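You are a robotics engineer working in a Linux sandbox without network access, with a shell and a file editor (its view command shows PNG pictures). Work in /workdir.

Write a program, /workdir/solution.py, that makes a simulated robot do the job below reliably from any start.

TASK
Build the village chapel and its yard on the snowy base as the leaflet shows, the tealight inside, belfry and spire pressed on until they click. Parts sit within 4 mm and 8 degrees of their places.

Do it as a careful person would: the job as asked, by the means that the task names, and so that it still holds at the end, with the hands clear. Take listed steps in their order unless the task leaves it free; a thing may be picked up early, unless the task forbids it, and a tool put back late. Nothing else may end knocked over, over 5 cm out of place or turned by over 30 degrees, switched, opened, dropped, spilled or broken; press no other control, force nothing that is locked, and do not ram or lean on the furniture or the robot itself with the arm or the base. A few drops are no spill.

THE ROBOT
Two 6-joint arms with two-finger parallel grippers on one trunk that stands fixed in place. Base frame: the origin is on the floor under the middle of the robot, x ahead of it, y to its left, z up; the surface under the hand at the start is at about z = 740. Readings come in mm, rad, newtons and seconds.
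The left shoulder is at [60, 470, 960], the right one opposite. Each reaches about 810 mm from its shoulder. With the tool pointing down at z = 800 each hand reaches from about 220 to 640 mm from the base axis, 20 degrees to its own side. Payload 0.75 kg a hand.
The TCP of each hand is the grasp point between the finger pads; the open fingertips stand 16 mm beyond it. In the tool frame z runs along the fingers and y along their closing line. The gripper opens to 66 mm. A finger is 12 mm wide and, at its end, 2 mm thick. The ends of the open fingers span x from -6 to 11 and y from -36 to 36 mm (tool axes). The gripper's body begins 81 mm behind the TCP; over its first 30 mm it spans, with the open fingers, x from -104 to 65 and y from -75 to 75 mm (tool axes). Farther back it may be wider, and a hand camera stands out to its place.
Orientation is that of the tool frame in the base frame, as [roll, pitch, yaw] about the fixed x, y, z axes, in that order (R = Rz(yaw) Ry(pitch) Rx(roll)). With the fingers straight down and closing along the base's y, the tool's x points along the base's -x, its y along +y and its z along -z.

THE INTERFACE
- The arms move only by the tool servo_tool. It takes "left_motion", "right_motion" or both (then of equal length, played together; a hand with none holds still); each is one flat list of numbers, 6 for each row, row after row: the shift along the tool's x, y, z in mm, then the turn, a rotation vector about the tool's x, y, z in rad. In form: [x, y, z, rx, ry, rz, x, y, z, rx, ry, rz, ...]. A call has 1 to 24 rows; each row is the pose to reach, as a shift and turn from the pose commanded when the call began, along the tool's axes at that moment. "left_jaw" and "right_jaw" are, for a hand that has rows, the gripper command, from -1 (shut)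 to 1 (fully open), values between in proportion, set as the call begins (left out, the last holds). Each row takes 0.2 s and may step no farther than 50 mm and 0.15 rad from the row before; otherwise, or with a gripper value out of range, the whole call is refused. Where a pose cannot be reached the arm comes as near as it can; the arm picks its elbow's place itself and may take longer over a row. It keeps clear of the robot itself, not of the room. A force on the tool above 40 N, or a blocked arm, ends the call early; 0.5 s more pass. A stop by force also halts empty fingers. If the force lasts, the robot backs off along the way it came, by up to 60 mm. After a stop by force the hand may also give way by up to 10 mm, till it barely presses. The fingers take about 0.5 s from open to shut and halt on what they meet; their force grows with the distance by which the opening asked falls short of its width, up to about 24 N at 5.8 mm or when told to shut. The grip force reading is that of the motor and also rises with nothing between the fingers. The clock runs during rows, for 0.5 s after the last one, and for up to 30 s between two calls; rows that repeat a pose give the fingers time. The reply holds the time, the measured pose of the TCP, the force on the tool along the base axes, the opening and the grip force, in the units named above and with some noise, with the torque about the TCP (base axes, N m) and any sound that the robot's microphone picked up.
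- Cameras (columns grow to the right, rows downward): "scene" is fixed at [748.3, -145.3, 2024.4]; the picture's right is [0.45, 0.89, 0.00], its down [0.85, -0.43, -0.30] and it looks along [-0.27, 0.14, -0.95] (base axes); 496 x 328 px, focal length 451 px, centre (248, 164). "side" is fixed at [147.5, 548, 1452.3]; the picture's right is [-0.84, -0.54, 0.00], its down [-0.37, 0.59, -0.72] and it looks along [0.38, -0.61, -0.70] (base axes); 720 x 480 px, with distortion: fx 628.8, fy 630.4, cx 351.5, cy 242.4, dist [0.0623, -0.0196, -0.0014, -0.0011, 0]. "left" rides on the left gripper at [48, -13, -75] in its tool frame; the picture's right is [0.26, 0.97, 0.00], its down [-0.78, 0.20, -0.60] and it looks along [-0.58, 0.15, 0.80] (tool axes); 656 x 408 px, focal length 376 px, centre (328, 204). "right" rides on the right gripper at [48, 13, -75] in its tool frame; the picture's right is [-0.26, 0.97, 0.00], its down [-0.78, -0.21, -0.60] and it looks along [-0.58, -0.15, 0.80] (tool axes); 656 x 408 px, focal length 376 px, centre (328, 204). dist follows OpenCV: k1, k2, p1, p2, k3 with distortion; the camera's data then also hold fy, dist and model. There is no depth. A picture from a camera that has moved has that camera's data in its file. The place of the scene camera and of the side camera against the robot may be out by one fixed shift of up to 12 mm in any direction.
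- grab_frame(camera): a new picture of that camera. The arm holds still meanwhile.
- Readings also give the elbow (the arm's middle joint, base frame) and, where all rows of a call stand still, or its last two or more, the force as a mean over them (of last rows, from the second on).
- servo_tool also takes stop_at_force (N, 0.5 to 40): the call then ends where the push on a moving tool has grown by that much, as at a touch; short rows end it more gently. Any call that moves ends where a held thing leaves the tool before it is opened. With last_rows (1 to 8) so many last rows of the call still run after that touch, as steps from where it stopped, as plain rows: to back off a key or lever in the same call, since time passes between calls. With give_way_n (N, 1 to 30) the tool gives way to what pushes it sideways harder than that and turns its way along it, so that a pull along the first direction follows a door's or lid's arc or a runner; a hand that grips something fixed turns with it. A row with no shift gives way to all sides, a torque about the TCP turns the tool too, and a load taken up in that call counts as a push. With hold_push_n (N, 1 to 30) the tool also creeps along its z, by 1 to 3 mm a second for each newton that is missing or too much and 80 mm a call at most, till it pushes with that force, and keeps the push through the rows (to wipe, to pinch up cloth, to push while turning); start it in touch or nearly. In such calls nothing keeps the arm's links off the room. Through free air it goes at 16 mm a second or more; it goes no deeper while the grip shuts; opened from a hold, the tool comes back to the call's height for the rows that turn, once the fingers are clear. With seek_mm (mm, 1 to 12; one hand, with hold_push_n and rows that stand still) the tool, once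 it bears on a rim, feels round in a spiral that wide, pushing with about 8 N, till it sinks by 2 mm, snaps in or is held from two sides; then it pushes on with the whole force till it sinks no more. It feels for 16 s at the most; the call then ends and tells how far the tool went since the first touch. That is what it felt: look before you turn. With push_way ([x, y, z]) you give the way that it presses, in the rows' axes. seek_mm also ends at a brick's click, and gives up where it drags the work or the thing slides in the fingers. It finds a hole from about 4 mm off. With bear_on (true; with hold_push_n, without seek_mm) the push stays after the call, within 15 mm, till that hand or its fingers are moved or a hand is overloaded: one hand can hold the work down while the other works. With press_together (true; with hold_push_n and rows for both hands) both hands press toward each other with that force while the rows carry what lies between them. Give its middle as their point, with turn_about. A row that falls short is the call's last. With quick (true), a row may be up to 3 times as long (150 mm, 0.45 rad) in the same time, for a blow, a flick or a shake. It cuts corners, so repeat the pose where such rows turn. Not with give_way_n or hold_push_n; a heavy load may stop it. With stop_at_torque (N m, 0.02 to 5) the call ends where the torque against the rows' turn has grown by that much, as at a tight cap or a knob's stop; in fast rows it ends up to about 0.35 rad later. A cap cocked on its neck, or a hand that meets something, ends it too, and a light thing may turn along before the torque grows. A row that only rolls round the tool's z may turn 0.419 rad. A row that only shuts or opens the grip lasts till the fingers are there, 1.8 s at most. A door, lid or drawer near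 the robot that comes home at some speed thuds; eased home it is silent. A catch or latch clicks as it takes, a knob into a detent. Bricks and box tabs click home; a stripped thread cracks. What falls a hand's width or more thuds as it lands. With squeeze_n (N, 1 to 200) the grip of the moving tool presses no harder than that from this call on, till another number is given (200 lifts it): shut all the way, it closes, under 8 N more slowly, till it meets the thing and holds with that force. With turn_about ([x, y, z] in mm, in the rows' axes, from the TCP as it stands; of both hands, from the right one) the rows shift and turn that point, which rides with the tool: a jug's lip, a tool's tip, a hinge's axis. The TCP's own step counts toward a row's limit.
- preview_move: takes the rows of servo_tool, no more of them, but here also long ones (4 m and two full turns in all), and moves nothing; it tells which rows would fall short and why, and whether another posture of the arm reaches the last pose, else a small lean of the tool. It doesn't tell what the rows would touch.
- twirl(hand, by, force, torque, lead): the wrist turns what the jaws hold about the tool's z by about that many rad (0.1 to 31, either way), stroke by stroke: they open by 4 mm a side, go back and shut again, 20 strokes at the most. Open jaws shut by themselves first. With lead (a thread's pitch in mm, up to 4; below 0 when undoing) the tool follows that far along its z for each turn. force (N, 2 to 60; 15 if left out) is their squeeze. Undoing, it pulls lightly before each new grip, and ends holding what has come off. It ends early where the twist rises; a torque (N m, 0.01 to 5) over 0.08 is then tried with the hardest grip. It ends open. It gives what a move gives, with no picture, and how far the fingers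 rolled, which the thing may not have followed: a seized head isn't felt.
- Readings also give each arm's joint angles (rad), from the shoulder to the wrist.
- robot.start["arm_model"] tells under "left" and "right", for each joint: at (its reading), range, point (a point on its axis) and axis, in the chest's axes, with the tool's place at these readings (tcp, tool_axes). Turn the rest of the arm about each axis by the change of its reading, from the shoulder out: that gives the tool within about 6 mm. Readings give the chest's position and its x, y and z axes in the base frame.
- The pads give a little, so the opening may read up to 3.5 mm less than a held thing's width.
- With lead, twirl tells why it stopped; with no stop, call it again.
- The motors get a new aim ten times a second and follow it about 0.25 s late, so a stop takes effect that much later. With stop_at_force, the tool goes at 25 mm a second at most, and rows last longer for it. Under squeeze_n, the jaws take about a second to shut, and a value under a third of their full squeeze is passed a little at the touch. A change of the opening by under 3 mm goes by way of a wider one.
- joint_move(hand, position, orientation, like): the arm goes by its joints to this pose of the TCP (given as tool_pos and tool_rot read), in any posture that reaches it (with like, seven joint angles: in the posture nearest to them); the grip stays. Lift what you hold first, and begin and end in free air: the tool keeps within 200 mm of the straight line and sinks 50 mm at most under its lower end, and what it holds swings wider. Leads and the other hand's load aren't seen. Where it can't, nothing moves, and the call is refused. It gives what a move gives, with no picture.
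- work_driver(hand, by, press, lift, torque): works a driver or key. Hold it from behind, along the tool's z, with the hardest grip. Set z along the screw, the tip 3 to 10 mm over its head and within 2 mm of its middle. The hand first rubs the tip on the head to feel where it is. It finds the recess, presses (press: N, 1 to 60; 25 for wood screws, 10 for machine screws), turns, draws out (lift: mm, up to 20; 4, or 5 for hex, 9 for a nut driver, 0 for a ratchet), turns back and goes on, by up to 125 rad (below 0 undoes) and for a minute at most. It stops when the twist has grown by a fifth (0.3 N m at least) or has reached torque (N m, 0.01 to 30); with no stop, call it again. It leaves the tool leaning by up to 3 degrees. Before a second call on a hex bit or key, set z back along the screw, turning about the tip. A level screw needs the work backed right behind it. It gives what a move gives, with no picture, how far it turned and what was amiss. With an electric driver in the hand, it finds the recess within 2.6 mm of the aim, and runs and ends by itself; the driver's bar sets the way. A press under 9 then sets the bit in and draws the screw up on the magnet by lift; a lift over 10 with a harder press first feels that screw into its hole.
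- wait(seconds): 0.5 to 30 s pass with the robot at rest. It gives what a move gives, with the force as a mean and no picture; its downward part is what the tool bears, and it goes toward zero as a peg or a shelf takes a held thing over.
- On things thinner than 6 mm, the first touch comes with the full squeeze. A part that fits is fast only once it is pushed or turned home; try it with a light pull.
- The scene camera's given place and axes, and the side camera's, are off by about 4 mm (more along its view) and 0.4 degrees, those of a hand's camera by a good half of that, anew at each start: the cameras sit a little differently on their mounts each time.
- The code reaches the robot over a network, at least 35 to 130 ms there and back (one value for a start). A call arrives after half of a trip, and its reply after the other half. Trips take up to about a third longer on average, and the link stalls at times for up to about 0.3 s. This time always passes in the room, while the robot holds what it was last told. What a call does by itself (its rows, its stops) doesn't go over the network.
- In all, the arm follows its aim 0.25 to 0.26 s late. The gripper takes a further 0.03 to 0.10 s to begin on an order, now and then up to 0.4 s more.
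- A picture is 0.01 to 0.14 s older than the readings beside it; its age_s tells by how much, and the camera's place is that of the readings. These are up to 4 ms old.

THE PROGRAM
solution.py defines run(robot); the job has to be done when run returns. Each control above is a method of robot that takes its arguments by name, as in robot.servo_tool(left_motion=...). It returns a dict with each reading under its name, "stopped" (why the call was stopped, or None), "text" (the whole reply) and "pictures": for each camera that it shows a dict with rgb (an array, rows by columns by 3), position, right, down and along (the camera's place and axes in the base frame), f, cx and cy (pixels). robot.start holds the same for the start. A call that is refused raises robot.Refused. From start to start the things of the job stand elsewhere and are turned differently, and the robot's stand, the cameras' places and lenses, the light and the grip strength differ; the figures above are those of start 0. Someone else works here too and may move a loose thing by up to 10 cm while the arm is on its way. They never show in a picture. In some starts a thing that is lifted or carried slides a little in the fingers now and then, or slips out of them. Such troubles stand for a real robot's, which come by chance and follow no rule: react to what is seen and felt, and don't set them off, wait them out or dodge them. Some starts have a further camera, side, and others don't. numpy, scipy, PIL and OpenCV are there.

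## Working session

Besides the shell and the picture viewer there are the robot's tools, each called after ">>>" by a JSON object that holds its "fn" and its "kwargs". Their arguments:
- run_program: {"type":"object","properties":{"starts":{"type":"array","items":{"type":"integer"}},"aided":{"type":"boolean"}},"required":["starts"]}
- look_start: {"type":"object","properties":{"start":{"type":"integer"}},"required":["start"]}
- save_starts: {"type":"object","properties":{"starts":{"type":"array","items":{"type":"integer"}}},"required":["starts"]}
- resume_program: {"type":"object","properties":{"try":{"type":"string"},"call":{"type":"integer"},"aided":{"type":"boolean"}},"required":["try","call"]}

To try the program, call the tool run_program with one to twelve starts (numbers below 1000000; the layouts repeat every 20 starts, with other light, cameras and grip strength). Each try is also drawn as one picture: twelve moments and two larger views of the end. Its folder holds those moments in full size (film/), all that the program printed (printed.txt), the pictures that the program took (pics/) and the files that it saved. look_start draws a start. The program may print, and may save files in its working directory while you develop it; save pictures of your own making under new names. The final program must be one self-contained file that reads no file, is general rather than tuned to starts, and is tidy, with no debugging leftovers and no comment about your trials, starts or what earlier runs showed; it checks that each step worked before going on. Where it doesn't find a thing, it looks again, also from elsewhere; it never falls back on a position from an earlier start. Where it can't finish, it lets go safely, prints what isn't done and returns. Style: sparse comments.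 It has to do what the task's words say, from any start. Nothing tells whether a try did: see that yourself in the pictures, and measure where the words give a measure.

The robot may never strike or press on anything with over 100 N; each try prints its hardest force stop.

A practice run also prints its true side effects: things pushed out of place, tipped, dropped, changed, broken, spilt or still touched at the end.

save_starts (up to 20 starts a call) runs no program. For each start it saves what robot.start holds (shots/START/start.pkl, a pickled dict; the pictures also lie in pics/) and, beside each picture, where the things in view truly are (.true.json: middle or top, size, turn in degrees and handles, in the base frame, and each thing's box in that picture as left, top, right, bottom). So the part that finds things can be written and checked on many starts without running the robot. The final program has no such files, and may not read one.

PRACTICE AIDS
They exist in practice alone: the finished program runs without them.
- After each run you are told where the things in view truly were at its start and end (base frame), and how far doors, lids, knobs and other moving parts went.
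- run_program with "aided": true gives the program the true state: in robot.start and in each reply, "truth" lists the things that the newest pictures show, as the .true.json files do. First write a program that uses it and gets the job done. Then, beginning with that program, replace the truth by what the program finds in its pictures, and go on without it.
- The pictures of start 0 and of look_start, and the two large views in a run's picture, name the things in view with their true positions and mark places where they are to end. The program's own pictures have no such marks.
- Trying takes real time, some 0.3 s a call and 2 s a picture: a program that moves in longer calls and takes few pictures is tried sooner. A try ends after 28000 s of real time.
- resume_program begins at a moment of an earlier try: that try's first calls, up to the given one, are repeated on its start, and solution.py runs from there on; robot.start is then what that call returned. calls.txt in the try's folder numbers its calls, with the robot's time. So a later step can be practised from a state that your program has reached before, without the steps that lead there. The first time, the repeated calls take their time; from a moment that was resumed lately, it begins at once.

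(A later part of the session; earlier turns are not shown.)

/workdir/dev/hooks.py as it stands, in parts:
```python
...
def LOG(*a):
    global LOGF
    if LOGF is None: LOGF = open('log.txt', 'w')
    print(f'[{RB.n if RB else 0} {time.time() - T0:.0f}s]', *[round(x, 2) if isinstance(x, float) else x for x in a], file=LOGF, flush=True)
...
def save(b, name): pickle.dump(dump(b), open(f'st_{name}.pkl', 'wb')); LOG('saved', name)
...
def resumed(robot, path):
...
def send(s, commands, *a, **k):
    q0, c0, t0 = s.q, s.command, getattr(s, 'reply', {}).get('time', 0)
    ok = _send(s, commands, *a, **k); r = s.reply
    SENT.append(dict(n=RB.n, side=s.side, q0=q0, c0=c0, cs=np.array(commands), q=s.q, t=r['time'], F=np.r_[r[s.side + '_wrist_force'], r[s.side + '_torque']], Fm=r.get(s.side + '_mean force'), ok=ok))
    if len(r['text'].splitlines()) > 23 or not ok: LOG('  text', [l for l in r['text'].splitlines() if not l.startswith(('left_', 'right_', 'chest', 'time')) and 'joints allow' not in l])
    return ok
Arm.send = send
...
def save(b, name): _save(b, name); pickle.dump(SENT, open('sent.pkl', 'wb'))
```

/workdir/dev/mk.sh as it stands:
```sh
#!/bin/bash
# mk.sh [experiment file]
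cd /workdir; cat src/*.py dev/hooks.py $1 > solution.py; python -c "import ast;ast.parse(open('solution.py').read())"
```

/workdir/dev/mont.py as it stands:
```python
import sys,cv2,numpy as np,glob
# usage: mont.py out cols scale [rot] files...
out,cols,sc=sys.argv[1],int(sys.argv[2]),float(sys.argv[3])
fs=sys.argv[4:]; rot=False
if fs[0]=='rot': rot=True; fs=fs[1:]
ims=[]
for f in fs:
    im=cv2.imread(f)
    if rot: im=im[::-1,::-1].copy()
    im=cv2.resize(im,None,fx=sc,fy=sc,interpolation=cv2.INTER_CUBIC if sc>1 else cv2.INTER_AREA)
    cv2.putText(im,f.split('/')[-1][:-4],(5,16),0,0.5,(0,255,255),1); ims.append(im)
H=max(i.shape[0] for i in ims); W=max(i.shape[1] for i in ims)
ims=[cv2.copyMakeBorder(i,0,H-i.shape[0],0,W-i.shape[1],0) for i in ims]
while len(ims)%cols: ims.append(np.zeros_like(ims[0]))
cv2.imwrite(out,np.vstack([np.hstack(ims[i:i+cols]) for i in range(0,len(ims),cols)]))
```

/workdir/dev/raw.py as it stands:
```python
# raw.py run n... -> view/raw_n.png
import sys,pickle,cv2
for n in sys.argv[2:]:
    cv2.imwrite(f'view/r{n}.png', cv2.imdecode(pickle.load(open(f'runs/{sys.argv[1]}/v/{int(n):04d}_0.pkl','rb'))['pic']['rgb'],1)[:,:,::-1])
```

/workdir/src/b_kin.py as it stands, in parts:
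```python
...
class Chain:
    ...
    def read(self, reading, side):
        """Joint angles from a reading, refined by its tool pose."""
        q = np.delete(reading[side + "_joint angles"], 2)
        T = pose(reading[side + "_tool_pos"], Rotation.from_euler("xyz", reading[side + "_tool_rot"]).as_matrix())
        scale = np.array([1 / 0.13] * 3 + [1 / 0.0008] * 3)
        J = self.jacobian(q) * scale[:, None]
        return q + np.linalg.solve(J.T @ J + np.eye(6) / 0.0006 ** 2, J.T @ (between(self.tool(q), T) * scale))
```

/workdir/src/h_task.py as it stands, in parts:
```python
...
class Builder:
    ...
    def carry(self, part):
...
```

View /workdir/runs/018_start1/film.png

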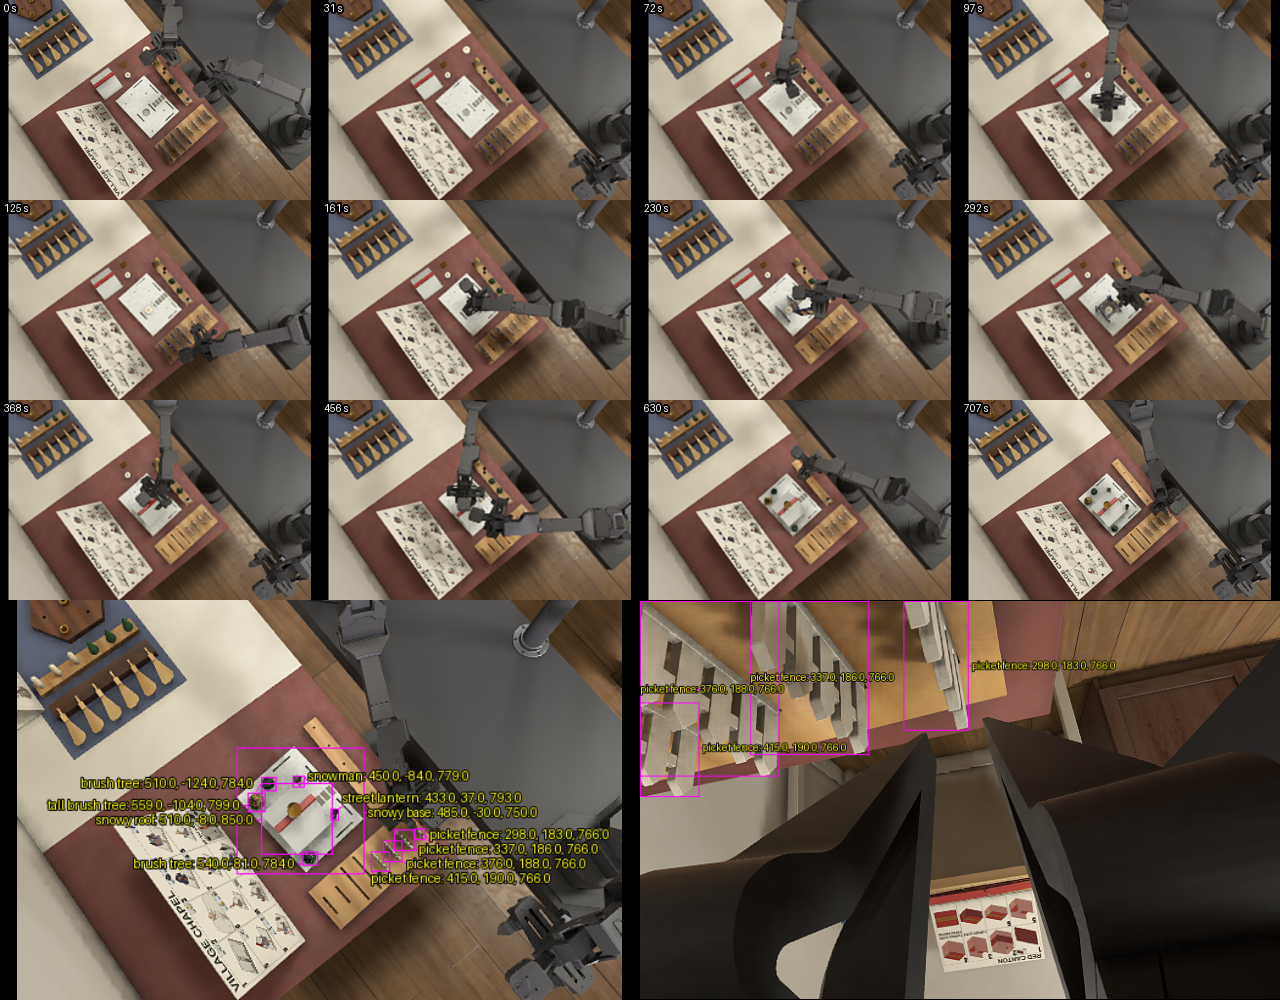

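```bash
cd /workdir; grep -v "  move\|  view" runs/018_start1/log.txt | cut -c1-260
```

```text
[38 37s] saved drawn
[38 38s] PLAN tealight right 1.97 [150, 135] [ 0.  0. 19.] 15.0
[61 62s] peck 0 [-0.69  0.45 13.35  0.23  0.28 -0.05]
[64 64s] seat [-1.62  0.76  0.19  0.03  0.4   0.01] [-7.4 -6.8  4.8]
[68 67s] PLACED tealight [-3.64  0.7   1.86  0.13  0.63  0.12]
[69 69s] saved tealight
[69 69s] PLAN door gable left 0.65 [0, 0] [ 0.  0. 97.] 20.0
[90 93s] peck 0 [ 0.14 -0.28 11.   -0.12 -0.03 -0.02]
[93 95s] seat [ 0.41  0.84  0.21  0.05 -0.26  0.29] [-0.1  0.3  2.2]
[97 98s] PLACED door gable [ 0.43  0.36 -1.12 -0.01 -0.02  0.48]
[98 101s] saved door_gable
[98 101s] PLAN window gable left 0.78 [0, 0] [ 0.  0. 97.] 40.0
[120 124s] peck 0 [-0.12  0.14 11.68  0.    0.11  0.07]
[123 128s] seat [-0.62  0.14 -0.55 -0.08  0.12 -0.1 ] [-7.1  6.7  3.1]
[127 131s] PLACED window gable [-0.49  0.17 -1.1   0.02 -0.09 -0.11]
[128 133s] saved window_gable
[128 134s] PLAN wall 1 left 3.03 [0, 0] [-49.   0.  52.] 50.0
[151 166s] peck 0 [-0.98  1.87 67.48  0.38  0.12 -0.03]
[157 171s] peck 0 [-0.44  0.36 41.11  0.29  0.13 -0.14]
[160 175s] seat [-0.24  0.11 -0.88  0.24  0.03 -0.04] [-3.6  5.6  5.8]
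[164 178s] PLACED wall 1 [-0.45  0.36 -2.18 -0.08  0.32  0.07]
[165 180s] saved wall_1
[165 181s] PLAN wall 2 left 2.21 [0, 0] [-49.   0.  52.] 15.0
[189 211s] peck 0 [-0.7   0.46 70.37  0.02  0.14  0.09]
[195 216s] peck 0 [-0.45  0.2  41.77 -0.01  0.03 -0.16]
[197 218s] peck 1 [ 0.02 -1.09 40.98 -0.23 -0.04 -0.08]
[203 224s] peck 0 [ 0.79 -0.3  37.87 -0.2   0.04  0.17]
[206 228s] seat [ 0.79 -0.67 -0.35 -0.12 -0.12 -0.26] [1.1 0.1 1.4]
[210 232s] PLACED wall 2 [ 0.8  -0.59 -0.54 -0.12 -0.07 -0.2 ]
[211 234s] saved wall_2
[211 234s] PLAN roof right 0.97 [0, 0] [ -0. -14.  72.] 25.0
[231 260s] seat [-0.1   1.44  0.55  0.27  0.    0.35] [0.6 1.5 3.7]
[235 264s] PLACED roof [ 0.15  1.21 -0.98 -0.14 -0.11 -0.27]
[236 266s] saved roof
[236 267s] PLAN belfry right 0.74 [285, 105] [ 0.  0. 20.] 25.0
[257 294s] peck 0 [-0.17 -0.25 15.32  0.01  0.02 -0.04]
[260 297s] seat [ 0.4  -1.33  2.14 -0.35  0.06 -0.02] [7.8 7.8 1.4]
[261 298s] seat [ 0.34 -2.28  0.93 -0.4  -0.34 -0.12] [4.3 5.8 7.1]
[262 300s] seat [ 1.05 -4.03  0.88 -1.02 -0.55 -0.14] [ 2.5  2.3 13. ]
[263 301s] press [ 1.08 -4.39  0.84 -1.36 -0.73 -0.06] [ 3.3  1.3 14.1] ['right_elbow: [236.6, -272.6, 1117.1]', "right joints allow a turn about the tool's z of: [2.443, -3.491]", 'chest position: [-0.1, -0.1, 960.1]', 'chest axes: [[1.0, 0.0, 0.0003], [0.0, 
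[264 302s] press [ 1.23 -4.97  0.68 -1.62 -0.81  0.08] [ 2.5  0.2 16.8] ['right_elbow: [235.6, -276.4, 1116.1]', "right joints allow a turn about the tool's z of: [2.443, -3.491]", 'chest position: [-0.1, -0.1, 960.1]', 'chest axes: [[1.0, 0.0, 0.0003], [0.0, 
[265 303s] press [ 2.08 -6.17  0.68 -2.01 -1.04  0.12] [ 1.  -0.4 17.7] ['right_elbow: [233.3, -277.2, 1119.3]', "right joints allow a turn about the tool's z of: [2.443, -3.491]", 'chest position: [-0.1, -0.1, 960.1]', 'chest axes: [[1.0, 0.0, 0.0004], [0.0, 
[266 305s] press [ 2.47 -6.99  0.64 -2.32 -1.21  0.24] [ 1.  -1.6 19.8] ['right_elbow: [235.0, -278.5, 1120.0]', "right joints allow a turn about the tool's z of: [2.443, -3.491]", 'chest position: [-0.2, -0.1, 960.1]', 'chest axes: [[1.0, 0.0, 0.0004], [0.0, 
[270 308s] PLACED belfry [ 1.61 -6.97 -4.72 -1.23 -0.63 -0.12]
[271 311s] saved belfry
[271 311s] PLAN spire right 1.56 [315, 315] [ 0.  0. 10.] 25.0
[292 335s] peck 0 [-0.1  -1.24 15.52 -0.34  0.    0.01]
[294 338s] peck 1 [ 0.79 -1.64 13.91 -0.56 -0.17  0.08]
[298 343s] peck 2 [ 0.23  0.19 13.84 -0.13  0.13 -0.22]
[300 346s] peck 3 [ 0.55 -0.33 13.31  0.   -0.35 -0.  ]
[303 349s] seat [ 0.8  -2.68  4.85 -0.74 -0.61 -0.16] [ 3.8  2.  13.1]
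[304 351s] seat [ 0.61 -2.46  4.97 -0.73 -0.56 -0.07] [ 1.8 -0.3 11.2]
[305 353s] seat [ 1.09 -3.03  4.84 -1.01 -0.75 -0.08] [ 3.4  0.8 14.4]
[306 354s] press [ 1.39 -3.92  4.88 -1.24 -0.93 -0.11] [ 2.5 -0.7 16.2] ['right_elbow: [244.8, -297.9, 1131.2]', "right joints allow a turn about the tool's z of: [3.142, -2.793]", 'chest position: [-0.1, -0.1, 960.1]', 'chest axes: [[1.0, 0.0, 0.0003], [0.0, 
[307 355s] press [ 1.59 -4.26  4.8  -1.54 -1.19 -0.17] [ 3.6  0.7 18. ] ['right_elbow: [243.5, -298.1, 1134.3]', "right joints allow a turn about the tool's z of: [3.142, -2.793]", 'chest position: [-0.1, -0.1, 960.1]', 'chest axes: [[1.0, 0.0, 0.0004], [0.0, 
[308 356s] press [ 1.97 -4.9   4.81 -1.77 -1.51 -0.26] [ 2.8 -1.1 19.7] ['right_elbow: [244.2, -298.6, 1137.9]', "right joints allow a turn about the tool's z of: [3.142, -2.793]", 'chest position: [-0.1, -0.1, 960.1]', 'chest axes: [[1.0, 0.0, 0.0004], [0.0, 
[309 358s] press [ 2.65 -6.15  4.72 -2.29 -1.91 -0.31] [ 0.9 -1.3 21.8] ['right_elbow: [244.2, -297.9, 1136.1]', "right joints allow a turn about the tool's z of: [3.142, -2.793]", 'chest position: [-0.2, -0.1, 960.1]', 'chest axes: [[1.0, 0.0, 0.0005], [0.0, 
[313 361s] PLACED spire [ 0.64 -3.17 -9.13 -1.25 -0.9  -0.07]
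[315 363s] saved spire
[315 364s] PLAN tree 1 left 0.6 [0, 0] [ 0.  0. 42.] 20.0
[336 390s] peck 0 [-0.27  1.88 12.36  0.25  0.16 -0.08]
[338 393s] peck 1 [-0.3   0.62 11.85  0.16  0.1  -0.1 ]
[341 396s] seat [ 0.02 -0.38  0.2  -0.05  0.01 -0.1 ] [-6.9  4.1  3.9]
[345 399s] PLACED tree 1 [-0.42 -0.42 -0.93 -0.54  0.34 -0.28]
[346 403s] saved tree_1
[346 403s] PLAN tree 2 right 0.29 [195, 0] [ 0.  0. 42.] 0.0
[368 431s] peck 0 [ 0.41 -0.02 11.87 -0.1   0.04  0.15]
[371 434s] seat [ 0.82 -0.4  -0.81  0.01 -0.05 -0.12] [ 0.4 -0.4  6.2]
[375 437s] PLACED tree 2 [ 0.34 -0.43 -0.87  0.23 -0.13 -0.14]
[376 440s] saved tree_2
[376 440s] PLAN tall tree right 0.49 [150, 150] [ 0.  0. 56.] 15.0
[400 467s] peck 0 [ 0.56 -0.78  9.06 -0.06  0.02 -0.18]
[403 471s] seat [-0.59  0.7  -0.83  0.39  0.13  0.14] [1.1 0.7 3.2]
[407 474s] PLACED tall tree [ 0.97  0.22 -1.43  0.29 -0.08  0.14]
[409 477s] saved tall_tree
[409 477s] PLAN lantern left 0.66 [15, 75] [ 0.  0. 73.] 20.0
[431 500s] peck 0 [-0.04 -0.58 13.26 -0.19  0.02  0.12]
[434 504s] seat [ 0.52 -0.09 -0.14  0.04 -0.11 -0.1 ] [-0.8 -1.4  7. ]
[438 507s] PLACED lantern [ 0.08  0.   -0.66  0.06 -0.12 -0.01]
[439 509s] saved lantern
[439 510s] PLAN snowman right 0.55 [120, 120] [ 0.  0. 43.] 20.0
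[460 533s] peck 0 [ 0.27 -0.59 11.88 -0.29  0.15 -0.13]
[463 535s] seat [ 0.5   0.07 -1.18  0.23 -0.23 -0.2 ] [-1.6 -2.1  5.9]
[467 539s] PLACED snowman [ 0.45  0.36 -0.99  0.12 -0.05 -0.29]
[468 540s] saved snowman
[468 540s] PLAN fence 1 right 0.98 [180, 0] [ 0.   0.  29.5] 35.0
[473 547s] saved end
```

```bash
cd /workdir; sed -n '/saved roof/,/saved spire/p' runs/018_start1/log.txt | cut -c1-200 | grep -v press | sed -n '14,200p'; ls runs/018_start1; cat runs/018_start1/printed.txt | head; sed -n 255,270p runs/018_start1/calls.txt
```

```text
[249 282s]   move right True at [505.3  -7.7 948.9] miss [-1.09 -0.73 -1.51] dq [ 1. -0.  4. -2.  4.  0.] F [-5.1 -6.7 -0.8] gap 26.7
[250 283s]   view right belfry:94/112 roof:53/73 base:12/12 share 0.81 |u| 2.1 moved [ 0.07 -0.48  0.64 -0.85  0.3  -0.06]
[251 285s]   move right True at [507.3  -7.8 934.1] miss [ 0.27 -0.44 -1.18] dq [-0.  2. -1. -2.  1.  0.] F [2.5 2.7 2.4] gap 26.7
[252 289s]   move left True at [528.5 122.1 950.3] miss [-0.84  2.12 -8.75] dq [-1.  7. 12. -7. -3.  1.] F [-5.6  2.5 -1.3] gap 65.9
[253 290s]   view left belfry:73/78 roof:114/129 base:61/61 share 0.93 |u| 1.2 moved [-0.11  0.26  0.23  0.19  0.04 -0.03]
[254 291s]   move right True at [507.9  -7.8 931.1] miss [ 1.42 -0.51 -0.13] dq [-2.  2. -3. -0. -1. -1.] F [8.2 8.5 0.4] gap 26.7
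[255 292s]   view left belfry:76/79 roof:113/127 base:61/61 share 0.94 |u| 1.6 moved [ 0.14  0.46 -0.12  0.43  0.04  0.  ]
[256 293s]   view right belfry:101/110 roof:46/68 base:18/18 share 0.84 |u| 1.3 moved [ 0.01 -0.12  0.09 -0.38 -0.   -0.02]
[257 294s]   move right True at [506.8  -7.5 928. ] miss [ 0.29 -0.12  0.3 ] dq [-0.  1. -3. -0.  3. -0.] F [8.2 8.6 1. ] gap 26.7
[257 294s] peck 0 [-0.17 -0.25 15.32  0.01  0.02 -0.04]
[258 295s]   move right True at [505.8  -7.5 917.7] miss [-0.74 -0.12 -4.48] dq [ 0.  1. 12.  1. -9.  3.] F [ 0.4 -0.6 -0.6] gap 26.7
[259 295s]   view left belfry:82/85 roof:120/135 base:58/58 share 0.94 |u| 1.8 moved [-0.03  0.17 -0.18  0.31  0.06 -0.  ]
[260 297s]   move right True at [507.3  -6.9 914.9] miss [1.08 0.54 4.61] dq [  1.   1. -16.  -4.  11.  -1.] F [7.8 7.8 1.4] gap 26.7
[260 297s] seat [ 0.4  -1.33  2.14 -0.35  0.06 -0.02] [7.8 7.8 1.4]
[261 298s]   move right True at [508.2  -7.1 913.7] miss [2.03 0.33 5.9 ] dq [ -2.  -2. -13.  -0.   6.  -1.] F [4.3 5.8 7.1] gap 26.7
[261 298s] seat [ 0.34 -2.28  0.93 -0.4  -0.34 -0.12] [4.3 5.8 7.1]
[262 300s]   move right True at [509.6  -6.4 913.6] miss [3.38 1.04 8.83] dq [ -1.  -6. -13.  -6.  -0.   2.] F [ 2.5  2.3 13. ] gap 26.7
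[262 300s] seat [ 1.05 -4.03  0.88 -1.02 -0.55 -0.14] [ 2.5  2.3 13. ]
[263 301s]   move right True at [509.7  -6.4 913.5] miss [ 3.56  0.98 12.78] dq [ -1. -14.  -8.  -8.  -3.   2.] F [ 3.3  1.3 14.1] gap 26.7
[264 302s]   move right True at [510.2  -6.3 913.4] miss [ 3.99  1.12 16.62] dq [ -1. -19. -11.  -9.  -1.  -2.] F [ 2.5  0.2 16.8] gap 26.6
[265 303s]   move right True at [511.1  -5.5 913.3] miss [ 4.91  1.92 20.59] dq [ -1. -23. -15. -11.  -1.  -2.] F [ 1.  -0.4 17.7] gap 26.7
[266 305s]   move right True at [511.7  -5.2 913.3] miss [ 5.53  2.26 25.53] dq [ -1. -28. -19. -11.   2.  -5.] F [ 1.  -1.6 19.8] gap 26.7
[268 306s]   move right True at [512.5  -5.4 940. ] miss [0.63 0.09 1.87] dq [ -0.   3. -12.  -0.   9.   1.] F [ 0.2  0.4 -2.5] gap 46.7
[269 307s]   view left belfry:16/110 roof:58/97 base:56/56 share 0.49 |u| 1.2 moved [-0.03 -0.36 -0.33  0.22  0.    0.05]
[270 308s]   view right belfry:31/99 roof:37/39 base:1/2 share 0.49 |u| 1.9 moved [-0.2  -0.71  0.66  0.26  0.04 -0.01]
[270 308s] PLACED belfry [ 1.61 -6.97 -4.72 -1.23 -0.63 -0.12]
[271 311s]   move left True at [ 386.2  437.3 1163.3] miss [-1.35 -0.71  7.2 ] dq [ -1. -10. -11.   5.   2.   4.] F [ 4.1 -0.1  2.2] gap 65.9
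[271 311s] saved belfry
[271 311s] PLAN spire right 1.56 [315, 315] [ 0.  0. 10.] 25.0
[272 313s]   move right True at [511.8  -4.7 946.3] miss [-0.4   0.04  3.18] dq [  0.   0. -11.   2.  12.   0.] F [ 1.3  1.3 -0.4] gap 66.0
[273 315s]   move right True at [ 411.6 -180.1  944.4] miss [1.11 0.45 0.39] dq [ 1.  1. -3. -4. -2. -2.] F [ 6.2  5.1 -0.9] gap 66.0
[274 315s]   view right spire:53/59 share 0.90 |u| 0.9 moved [ 0.69 -0.31  0.2  -0.05 -0.03  0.02]
[275 317s]   move right True at [ 462.  -273.1  799. ] miss [0.32 1.45 2.57] dq [ 2. -4. -5.  4.  7.  1.] F [ 3.4  2.3 -1.9] gap 47.7
[276 317s]   view right spire:47/63 share 0.75 |u| 1.0 moved [-0.6   0.13 -0.24 -0.    0.02  0.  ]
[277 318s]   move right True at [ 460.3 -274.2  771.4] miss [-1.03  0.04 -1.65] dq [-0.  1.  4.  2. -6.  0.] F [0.2 0.9 2.1] gap 47.7
[278 319s]   move right True at [ 461.3 -274.1  769.7] miss [-0.04  0.17 -0.4 ] dq [-1.  1. -1.  4. -1. -6.] F [-3.6 -1.9  1.3] gap 47.7
[279 319s]   move right True at [ 461.8 -273.7  761.7] miss [0.47 0.54 0.58] dq [ 1. -1. -0. -3. -0.  2.] F [-0.3 -0.2  2.1] gap 47.7
[280 320s]   view right spire:69/81 share 0.85 |u| 1.3 moved [-0.03  0.29 -0.41 -0.07  0.08 -0.  ]
[282 322s]   move right True at [ 461.2 -274.2  775.7] miss [-0.44 -0.39 -0.2 ] dq [-0. -2.  6. -4. -6.  2.] F [ 4.5  2.6 -3.9] gap 30.9
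[283 323s]   move right True at [ 461.7 -274.5  798.1] miss [ 0.47 -0.33  0.43] dq [-1. -1.  1. -3. -1. -1.] F [ 0.6  0.  -2.5] gap 30.9
[284 326s]   move right True at [512.4  -6.5 965. ] miss [ 0.52 -0.46 -0.07] dq [-0.  2. -4. -3.  4.  0.] F [-1.7 -1.6  0.2] gap 30.9
[285 327s]   view right spire:72/79 belfry:28/71 base:5/6 share 0.67 |u| 1.5 moved [ 0.32  0.3  -0.18  0.5   1.32 -0.06]
[286 328s]   move right True at [511.4  -7.1 946.6] miss [-0.41 -1.03 -4.07] dq [ 1.  4.  3. -6.  3.  4.] F [6.9 7.  0.7] gap 30.9
[287 331s]   move left True at [ 460.3   88.5 1010.5] miss [  0.26   0.44 -10.8 ] dq [ 0. 17.  2. -3.  3.  0.] F [-5.5  5.  -1.8] gap 65.9
[288 332s]   view left spire:52/60 belfry:9/84 base:118/120 share 0.68 |u| 1.5 moved [ 0.71 -0.06 -0.37 -0.67 -0.43 -0.02]
[289 333s]   move right True at [511.5  -6.2 949.6] miss [-0.3   0.03  2.87] dq [ 0. -5.  0. -0.  1.  2.] F [-6.  -5.  -2.2] gap 30.9
[290 334s]   view left spire:47/56 belfry:6/88 base:118/120 share 0.65 |u| 0.3 moved [-0.01  0.08  0.05 -0.03 -0.04 -0.  ]
[291 334s]   view right spire:61/79 belfry:19/65 base:6/6 share 0.57 |u| 0.5 moved [-0.08  0.04  0.05  0.    0.05 -0.01]
[292 335s]   move right True at [512.6  -6.3 946.2] miss [ 0.85 -0.15  3.02] dq [-0. -2. -5. -4.  2.  0.] F [0.  0.5 3.3] gap 30.9
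[292 335s] peck 0 [-0.1  -1.24 15.52 -0.34  0.    0.01]
[293 337s]   move right True at [513.7  -4.8 944.6] miss [1.9  1.34 6.97] dq [ -1.  -3. -12.   3.   1.   1.] F [0.4 0.4 8.6] gap 30.7
[294 338s]   move right True at [512.9  -5.4 944.6] miss [1.12 0.7  1.42] dq [ 1. -2.  2. -3. -9. -1.] F [2.7 2.4 9.6] gap 30.7
[294 338s] peck 1 [ 0.79 -1.64 13.91 -0.56 -0.17  0.08]
[295 340s]   move right True at [513.4  -4.8 944.1] miss [1.65 1.36 6.49] dq [ -1.  -3. -11.   4.   0.  -0.] F [ 5.2  3.9 13.2] gap 30.7
[296 341s]   move right True at [511.2  -6.  944.5] miss [-0.5   0.13  1.33] dq [ 2. -2. -0. -6.  2.  7.] F [2.9 2.2 4.8] gap 30.7
[297 342s]   view left spire:26/56 belfry:8/77 base:113/117 share 0.59 |u| 0.5 moved [-0.05  0.08  0.08  0.02  0.01 -0.  ]
[298 343s]   view right spire:23/76 belfry:18/57 base:7/7 share 0.34 |u| 0.8 moved [-0.01  0.03  0.04 -0.11  0.27 -0.08]
[298 343s] peck 2 [ 0.23  0.19 13.84 -0.13  0.13 -0.22]
[299 344s]   move right True at [512.   -4.9 944.1] miss [0.39 1.22 6.54] dq [  1.  -3. -15.  -2.  10.   5.] F [0.5 0.7 6.2] gap 30.7
[300 346s]   move right True at [511.7  -5.8 943.9] miss [0.07 0.32 0.8 ] dq [-1. -2.  3.  6. -5. -2.] F [4.1 3.2 2.5] gap 30.7
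[300 346s] peck 3 [ 0.55 -0.33 13.31  0.   -0.35 -0.  ]
[301 347s]   move right True at [512.   -6.7 938.2] miss [ 0.32 -0.57  0.58] dq [ 0.  2. -6. -4.  7.  1.] F [0.4 0.2 2.8] gap 30.7
[302 348s]   view left spire:28/56 belfry:12/60 base:117/117 share 0.67 |u| 0.5 moved [ 0.11  0.   -0.14  0.02  0.04 -0.  ]
[303 349s]   move right True at [513.8  -5.4 935.6] miss [2.26 0.72 7.35] dq [-1. -7. -7. -1. -3.  1.] F [ 3.8  2.  13.1] gap 30.7
[303 349s] seat [ 0.8  -2.68  4.85 -0.74 -0.61 -0.16] [ 3.8  2.  13.1]
[304 351s]   move right True at [513.6  -5.6 935.7] miss [2.05 0.53 9.98] dq [ -2.  -9. -12.  -1.   5.  -0.] F [ 1.8 -0.3 11.2] gap 30.7
[304 351s] seat [ 0.61 -2.46  4.97 -0.73 -0.56 -0.07] [ 1.8 -0.3 11.2]
[305 353s]   move right True at [514.1  -5.2 935.5] miss [ 2.48  0.97 12.86] dq [ -1. -12. -13.  -1.   4.   0.] F [ 3.4  0.8 14.4] gap 30.7
[305 353s] seat [ 1.09 -3.03  4.84 -1.01 -0.75 -0.08] [ 3.4  0.8 14.4]
[306 354s]   move right True at [514.8  -4.9 935.6] miss [ 3.25  1.26 16.91] dq [ -2. -15. -20.  -2.   8.   1.] F [ 2.5 -0.7 16.2] gap 30.7
[307 355s]   move right True at [515.   -4.8 935.5] miss [ 3.47  1.37 20.8 ] dq [ -2. -22. -18.  -2.   6.   2.] F [ 3.6  0.7 18. ] gap 30.7
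[308 356s]   move right True at [515.6  -4.5 935.5] miss [ 3.99  1.68 24.82] dq [ -2. -28. -19.  -0.   6.   3.] F [ 2.8 -1.1 19.7] gap 30.7
[309 358s]   move right True at [516.6  -3.9 935.4] miss [ 5.    2.29 29.72] dq [ -3. -35. -19.  -1.   1.   3.] F [ 0.9 -1.3 21.8] gap 30.7
[311 359s]   move right True at [515.   -6.5 951.2] miss [ 0.22 -1.07 -0.8 ] dq [-1.  1. -1. -3.  5.  9.] F [-0.4 -0.4 -2.8] gap 47.4
[312 360s]   view left spire:8/51 belfry:0/33 base:114/117 share 0.61 |u| 0.8 moved [ 0.01  0.1  -0.33 -0.29 -0.06  0.  ]
[313 361s]   view right spire:14/58 belfry:5/19 base:3/5 share 0.27 |u| 1.0 moved [ 0.68  0.34  0.26  0.17 -0.24  0.05]
[313 361s] PLACED spire [ 0.64 -3.17 -9.13 -1.25 -0.9  -0.07]
[314 363s]   move left True at [ 385.3  436.9 1162.9] miss [-2.21 -0.91  6.64] dq [ -1. -14.  -6.   7.  -0.  -1.] F [4.6 0.4 3.2] gap 65.9
[315 363s] saved spire
calls.txt
film
film.png
first.pkl
log.txt
pics
printed.txt
sent.pkl
solution.py
st_belfry.pkl
st_door_gable.pkl
st_drawn.pkl
st_end.pkl
st_lantern.pkl
st_roof.pkl
st_snowman.pkl
st_spire.pkl
st_tall_tree.pkl
st_tealight.pkl
st_tree_1.pkl
st_tree_2.pkl
st_wall_1.pkl
st_wall_2.pkl
st_window_gable.pkl
v
Traceback (most recent call last):
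  File "solution.py", line 1640, in run
    try: (dev if 'dev' in globals() else _run)(RB)
         ~~~~~~~~~~~~~~~~~~~~~~~~~~~~~~~~~~~~~^^^^
  File "solution.py", line 1673, in dev
    b.carry(b.world[name]); save(b, name.replace(' ', '_'))
255 397.4 s grab_frame
256 397.6 s grab_frame
257 398.7 s servo_tool
258 399.9 s servo_tool
259 400.0 s grab_frame
260 401.2 s servo_tool
261 402.4 s servo_tool
262 403.8 s servo_tool
263 404.8 s servo_tool
264 405.8 s servo_tool
265 406.8 s servo_tool
266 407.8 s servo_tool
267 409.2 s servo_tool
268 410.8 s servo_tool
269 410.8 s grab_frame
270 411.2 s grab_frame
```

```bash
cd /workdir; ls runs/018_start1/v | grep jpg | awk -F_ '$1>=250 && $1<=315' | tr '\n' ' '; R=runs/018_start1/v; python dev/mont.py view/m.png 2 1 $R/0255_0.jpg $R/0269_0.jpg $R/0290_0.jpg $R/0312_0.jpg
```

```text
0250_0.jpg 0253_0.jpg 0255_0.jpg 0256_0.jpg 0259_0.jpg 0269_0.jpg 0270_0.jpg 0274_0.jpg 0276_0.jpg 0280_0.jpg 0285_0.jpg 0288_0.jpg 0290_0.jpg 0291_0.jpg 0297_0.jpg 0298_0.jpg 0302_0.jpg 0312_0.jpg 0313_0.jpg 
```

View /workdir/view/m.png

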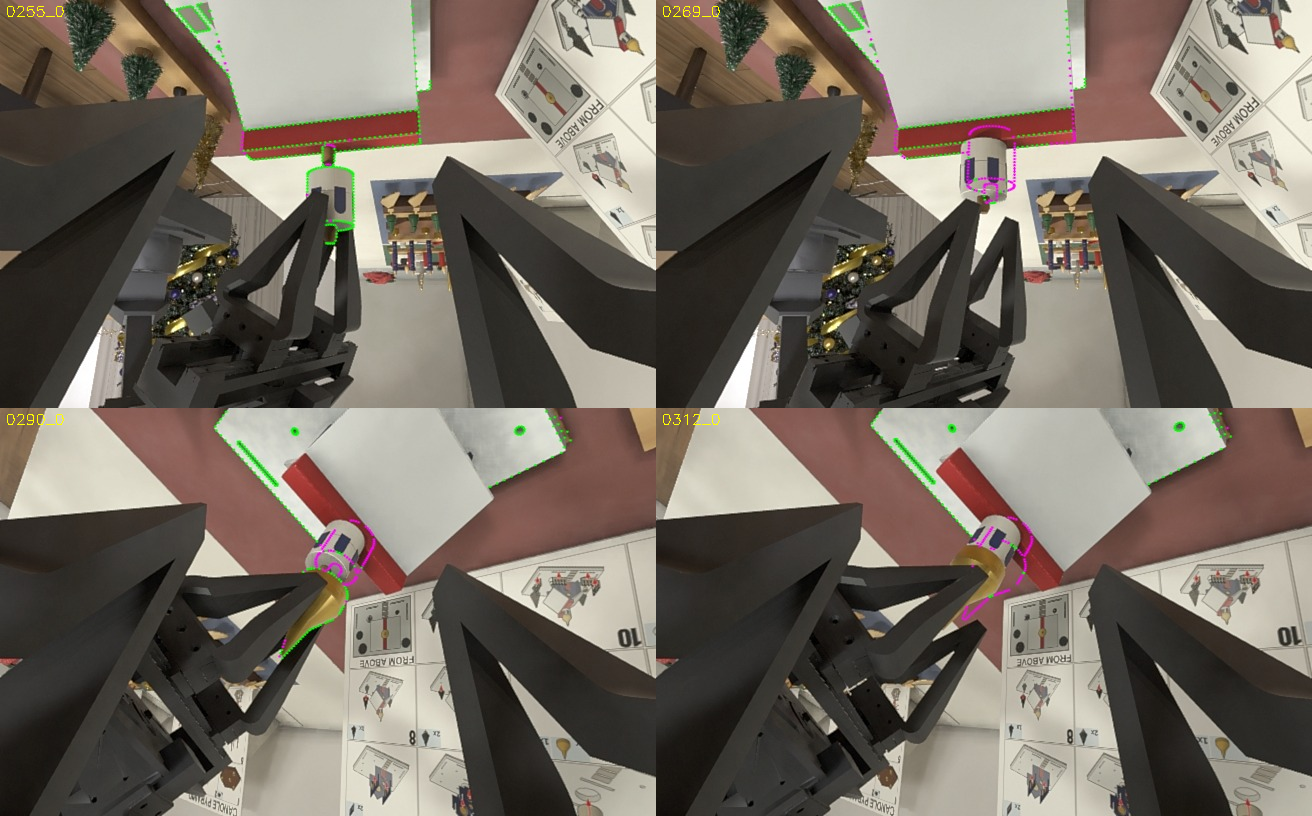

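```bash
cd /workdir; python - <<'E'
p='dev/hooks.py'; s=open(p).read()
s=s.replace("""    if len(r['text'].splitlines()) > 23 or not ok: LOG('  text', [l for l in r['text'].splitlines() if not l.startswith(('left_', 'right_', 'chest', 'time')) and 'joints allow' not in l])
""","""    more = [l for l in r['text'].splitlines() if not l.startswith(('left_', 'right_', 'chest', 'time')) and 'joints allow' not in l]
    odd = {k: v for k, v in r.items() if not k.startswith(('left', 'right', 'chest', 'time', 'text', 'pictures', 'stopped', 'truth'))}
    if more or odd: LOG('  text', more, odd)
""")
open(p,'w').write(s)
E
cat > dev/x1.py <<'E'
def dev(robot):
    b = resumed(robot, '018_start1/st_roof.pkl')
    b.carry(b.world['belfry']); save(b, 'belfry')
    print(b.right.reply['text']); print(list(b.right.reply))
E
dev/mk.sh dev/x1.py
```

```text
(no output)
```

>>> {"fn": "resume_program", "kwargs": {"try": "018_start1", "call": 236}}

```text
start 1: the program ran to its end; ended at 417 s after 37 calls; force stops 0; side effects: none; picture: runs/019_start1/film.png
truly, at the start (base frame, mm): snowy base middle [502.0, -30.0, 750.0], turned -84.0 degrees; battery tealight middle [329.0, -262.0, 761.0], turned -78.0 degrees; door gable middle [531.0, 197.0, 804.0], turned -86.0 degrees; window gable middle [570.0, 200.0, 804.0], turned -86.0 degrees; chapel wall middle [453.0, 193.0, 778.0], turned -86.0 degrees; chapel wall middle [492.0, 195.0, 778.0], turned -86.0 degrees; snowy roof middle [592.0, -250.0, 784.0], turned -90.0 degrees; picket fence middle [297.0, 183.0, 766.0], turned -86.0 degrees; picket fence middle [336.0, 185.0, 766.0], turned -86.0 degrees; picket fence middle [375.0, 188.0, 766.0], turned -86.0 degrees; picket fence middle [414.0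, 190.0, 766.0], turned -86.0 degrees; snowman middle [330.0, 68.0, 776.0], turned -90.0 degrees; brush tree middle [331.0, 8.0, 781.0], turned -90.0 degrees; brush tree middle [331.0, -52.0, 781.0], turned -90.0 degrees; street lantern middle [331.0, -112.0, 790.0], turned -90.0 degrees; tall brush tree middle [331.0, -172.0, 796.0], turned -90.0 degrees
truly, at the end (base frame, mm): snowy base middle [485.0, -30.0, 750.0], turned -85.0 degrees; door gable middle [471.0, -12.0, 807.0], turned -85.0 degrees; window gable middle [545.0, -5.0, 807.0], turned -85.0 degrees; chapel wall middle [511.0, -45.0, 792.0], turned 5.0 degrees; chapel wall middle [505.0, 28.0, 792.0], turned 5.0 degrees; snowy roof middle [509.0, -8.0, 850.0], turned -85.0 degrees; picket fence middle [298.0, 183.0, 766.0], turned -87.0 degrees; picket fence middle [337.0, 186.0, 766.0], turned -87.0 degrees; picket fence middle [376.0, 188.0, 766.0], turned -87.0 degrees; picket fence middle [415.0, 190.0, 766.0], turned -87.0 degrees; snowman middle [330.0, 68.0, 776.0], turned -90.0 degrees; brush tree middle [331.0, 8.0, 781.0], turned -90.0 degrees; brush tree middle [331.0, -52.0, 781.0], turned -90.0 degrees; street lantern middle [331.0, -112.0, 790.0], turned -90.0 degrees; tall brush tree middle [331.0, -172.0, 796.0], turned -90.0 degrees; belfry middle [509.0, -8.0, 903.0], turned 27.0 degrees
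time: 412.1
left_tool_pos: [533.1, 119.9, 947.7]
left_tool_rot: [2.981, 0.64, 1.1]
left_wrist_force: [-2.9, 0.6, 1.2]
left_torque: [0.05, 0.07, -0.06]
left_finger_gap: 65.6
left_grip_force: 0.1
left_joint angles: [0.435, 0.764, 0.0, 0.906, 0.654, 1.354, -1.663]
left_elbow: [284.9, 363.3, 1135.3]
right_tool_pos: [511.2, -10.3, 941.1]
right_tool_rot: [3.065, 0.436, -2.801]
right_wrist_force: [-0.1, -1.2, -3.2]
right_torque: [0.05, -0.09, -0.03]
right_finger_gap: 46.3
right_grip_force: 0.1
right_joint angles: [0.836, 0.836, 0.0, 0.719, -0.145, 1.168, 0.506]
right_elbow: [236.3, -276.1, 1116.6]
right joints allow a turn about the tool's z of: [2.443, -3.491]
chest position: [0.2, 0.0, 960.1]
chest axes: [[1.0, 0.0, 0.0], [0.0, 1.0, 0.0], [0.0, 0.0, 1.0]]
['stopped', 'text', 'time', 'left_tool_pos', 'left_tool_rot', 'left_wrist_force', 'left_torque', 'left_finger_gap', 'left_grip_force', 'left_joint angles', 'left_elbow', 'right_tool_pos', 'right_tool_rot', 'right_wrist_force', 'right_torque', 'right_finger_gap', 'right_grip_force', 'right_joint angles', 'right_elbow', "right joints allow a turn about the tool's z of", 'chest position', 'chest axes', 'pictures']
```

```bash
cd /workdir; grep -v "  view" runs/019_start1/log.txt | cut -c1-200 | tail -42
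```

```text
[236 171s] PLAN belfry right 0.74 [285, 105] [ 0.  0. 20.] 25.0
[237 171s]   move right True at [491.3  -7.3 924.3] miss [0.08 0.75 0.66] dq [ 0. -1. -1.  0. -2.  0.] F [2.6 3.1 0. ] gap 66.1
[238 174s]   move right True at [ 452.7 -180.5  835.4] miss [1.36 1.56 1.47] dq [ 1.  0. -7.  0.  0. -0.] F [-0.3  0.3  1.5] gap 66.1
[240 177s]   move right True at [ 478.8 -207.   806.9] miss [-0.36  0.91  0.5 ] dq [  1.  -6.   9.   0. -11.  -4.] F [1.2 1.6 1.7] gap 46.0
[242 178s]   move right True at [ 480.2 -208.8  782.6] miss [ 0.68 -1.1  -0.51] dq [-3.  2. -1.  1.  0. -4.] F [-4.6 -3.4  1.4] gap 46.0
[243 178s]   move right True at [ 479.6 -208.2  777.8] miss [ 0.1  -0.42 -2.32] dq [-2.  5. -2.  2. -1.  3.] F [-4.7 -4.8  1.7] gap 46.0
[244 179s]   move right True at [ 479.3 -208.1  779.3] miss [-0.17 -0.32 -0.78] dq [ 0.  1.  2. -2. -1.  3.] F [ 5.1  4.3 -1.4] gap 46.0
[245 179s]   move right True at [ 480.2 -206.3  772.2] miss [0.67 1.48 1.1 ] dq [ 1. -4.  2. -1. -7.  3.] F [-3.7 -2.5  0.9] gap 46.0
[247 180s]   move right True at [ 480.5 -206.8  771. ] miss [ 1.    1.03 -0.07] dq [-0. -1.  0.  1. -7.  1.] F [-4.4 -3.5  2.3] gap 46.0
[249 182s]   move right True at [ 479.7 -207.1  784.5] miss [-0.9   0.04 -1.34] dq [ 0.  3. -1.  4.  2.  1.] F [ 1.1  1.2 -3.4] gap 26.2
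[250 183s]   move right True at [ 480.  -207.6  805.8] miss [ 0.25 -0.49 -0.65] dq [-1.  4. -6.  0.  6.  4.] F [ 0.6 -0.9 -3.2] gap 26.2
[251 186s]   move right True at [505.   -7.1 950.3] miss [-0.63 -1.09  0.19] dq [ 0.  3. -9. -1. 14.  1.] F [-0.9 -1.9 -0.2] gap 26.2
[253 188s]   move right True at [506.5  -8.2 933.7] miss [-0.03 -0.7  -1.32] dq [-1.  3. -3.  3.  5. -1.] F [-4.9 -6.  -0.1] gap 26.2
[254 192s]   move left True at [529.3 121.4 948.4] miss [  0.09   1.51 -10.52] dq [-1. 12.  9. -6. -6. -5.] F [-6.8  2.9 -0.3] gap 65.6
[256 193s]   move right True at [506.4  -7.  930.9] miss [ 0.44  0.41 -0.08] dq [  1.   9. -18.  -4.  12.   1.] F [ 4.9  5.3 -0.3] gap 26.2
[259 195s]   move right True at [506.   -6.8 927.1] miss [ 0.16  0.71 -0.4 ] dq [-0. -1.  4.  2. -8.  1.] F [ 3.6  4.  -2.3] gap 26.2
[259 195s] peck 0 [ 0.82 -0.25 14.64 -0.1  -0.26  0.03]
[260 196s]   move right True at [506.3  -7.3 923.3] miss [0.47 0.22 1.24] dq [-0. -1. -2. -1. -1. -2.] F [4.5 4.5 1.5] gap 26.2
[262 198s]   text ['heard: snap'] {'heard': 'snap'}
[262 198s]   move right True at [507.9  -6.9 913.6] miss [2.15 0.62 3.58] dq [-0. -2. -4. -6. -5.  1.] F [ 2.5  2.4 11.1] gap 26.2
[262 198s] seat [ 0.54 -2.61  1.14 -0.72 -0.21  0.03] [ 2.5  2.4 11.1]
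[263 200s]   move right True at [508.2  -6.9 913.6] miss [2.46 0.66 6.08] dq [-0. -4. -8. -8. -1.  1.] F [-2.5 -4.4  8.6] gap 26.2
[263 200s] seat [ 0.58 -2.98  1.12 -0.86 -0.23  0.  ] [-2.5 -4.4  8.6]
[264 201s]   move right True at [508.3  -6.8 913.5] miss [2.53 0.75 9.02] dq [ -1.  -5. -16.  -5.   7.  -1.] F [ 0.2  0.2 10.3] gap 26.2
[264 201s] seat [ 0.71 -3.04  1.06 -0.81 -0.33 -0.04] [ 0.2  0.2 10.3]
[265 202s]   move right True at [509.4  -6.3 913.3] miss [ 3.68  1.28 12.81] dq [ -2.  -7. -23.  -4.   9.  -5.] F [ 2.7  1.9 15.6] gap 26.2
[265 202s] press [ 1.29 -4.36  0.86 -1.06 -0.58  0.04] [ 2.7  1.9 15.6] ['right_elbow: [238.5, -276.3, 1114.8]', "right joints allow a turn about the tool's z of: [2.443, -3.491]", 'chest position: [-
[266 203s]   move right True at [509.9  -5.9 913.3] miss [ 4.19  1.63 16.84] dq [ -2. -15. -20.  -5.   5.  -3.] F [ 2.4  0.9 16.8] gap 26.2
[266 203s] press [ 1.75 -5.12  0.92 -1.46 -0.88  0.03] [ 2.4  0.9 16.8] ['right_elbow: [236.9, -275.6, 1114.4]', "right joints allow a turn about the tool's z of: [2.443, -3.491]", 'chest position: [-
[267 205s]   move right True at [510.3  -5.8 913.3] miss [ 4.53  1.72 20.78] dq [ -2. -20. -22.  -6.   8.  -5.] F [ 1.1 -0.5 17.3] gap 26.2
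[267 205s] press [ 1.87 -5.59  0.87 -1.7  -0.98  0.1 ] [ 1.1 -0.5 17.3] ['right_elbow: [236.7, -275.5, 1117.8]', "right joints allow a turn about the tool's z of: [2.443, -3.491]", 'chest position: [-
[268 206s]   move right True at [511.4  -5.  913. ] miss [ 5.63  2.53 25.54] dq [ -2. -25. -27.  -8.   9.  -8.] F [ 0.7 -1.2 20.1] gap 26.2
[268 206s] press [ 2.72 -7.01  0.66 -2.15 -1.19  0.26] [ 0.7 -1.2 20.1] ['right_elbow: [233.3, -275.7, 1116.1]', "right joints allow a turn about the tool's z of: [2.443, -3.491]", 'chest position: [-
[270 207s]   move right True at [510.4  -5.3 939. ] miss [0.05 0.22 3.59] dq [ 0. -4. -3.  0.  2.  0.] F [-0.1 -1.2 -3.2] gap 46.3
[272 209s] PLACED belfry [ 2.   -5.45 -6.36 -1.73 -0.61  0.08]
[273 211s]   move left True at [ 383.9  438.6 1162. ] miss [-3.61  0.66  5.89] dq [ -4. -19.   1.   5.  -1.   3.] F [ 3.3 -0.5  2.5] gap 65.6
[273 211s] saved belfry
[273 211s] saved end
```

```bash
cd /workdir; tail -9 runs/018_start1/log.txt | cut -c1-200; ls runs/018_start1/v | tail -4; python dev/raw.py 018_start1 471 473; python dev/mont.py view/m.png 2 1.2 runs/018_start1/v/0471_0.jpg runs/018_start1/v/0473_0.jpg view/r471.png view/r473.png
```

```text
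[468 540s]   move left True at [ 385.   437.4 1162.4] miss [-2.6  -0.13  6.52] dq [  3. -14.  -5.  -3.   2.   5.] F [ 4.1 -0.6  1.5] gap 65.8
[468 540s] saved snowman
[468 540s] PLAN fence 1 right 0.98 [180, 0] [ 0.   0.  29.5] 35.0
[469 541s]   move right True at [448.4 -81.3 833.4] miss [ 0.41 -0.46  0.29] dq [ 0. -0. -0. -5.  1.  4.] F [ 1.2 -0.3 -0.2] gap 66.0
[470 544s]   move right True at [240.  163.5 824. ] miss [0.61 0.92 1.27] dq [-0.  2. -7.  0.  4. -1.] F [-0.9 -8.1  0.7] gap 66.0
[471 544s]   view right fence 1:41/72 rack:133/133 share 0.85 |u| 5.2 moved [-1.5   1.18  2.36  0.14  0.16  0.02]
[472 546s]   move right True at [294.9 181.2 823.2] miss [ 0.38 -1.32 -0.07] dq [-1. -6. 10. -2. -3. -5.] F [0.3 0.7 2.9] gap 16.0
[473 547s]   view right fence 1:12/23 rack:8/31 share 0.37 |u| 0.6 moved [-0.02  0.33  0.01  0.    0.    0.05]
[473 547s] saved end
0471_0.jpg
0471_0.pkl
0473_0.jpg
0473_0.pkl
```

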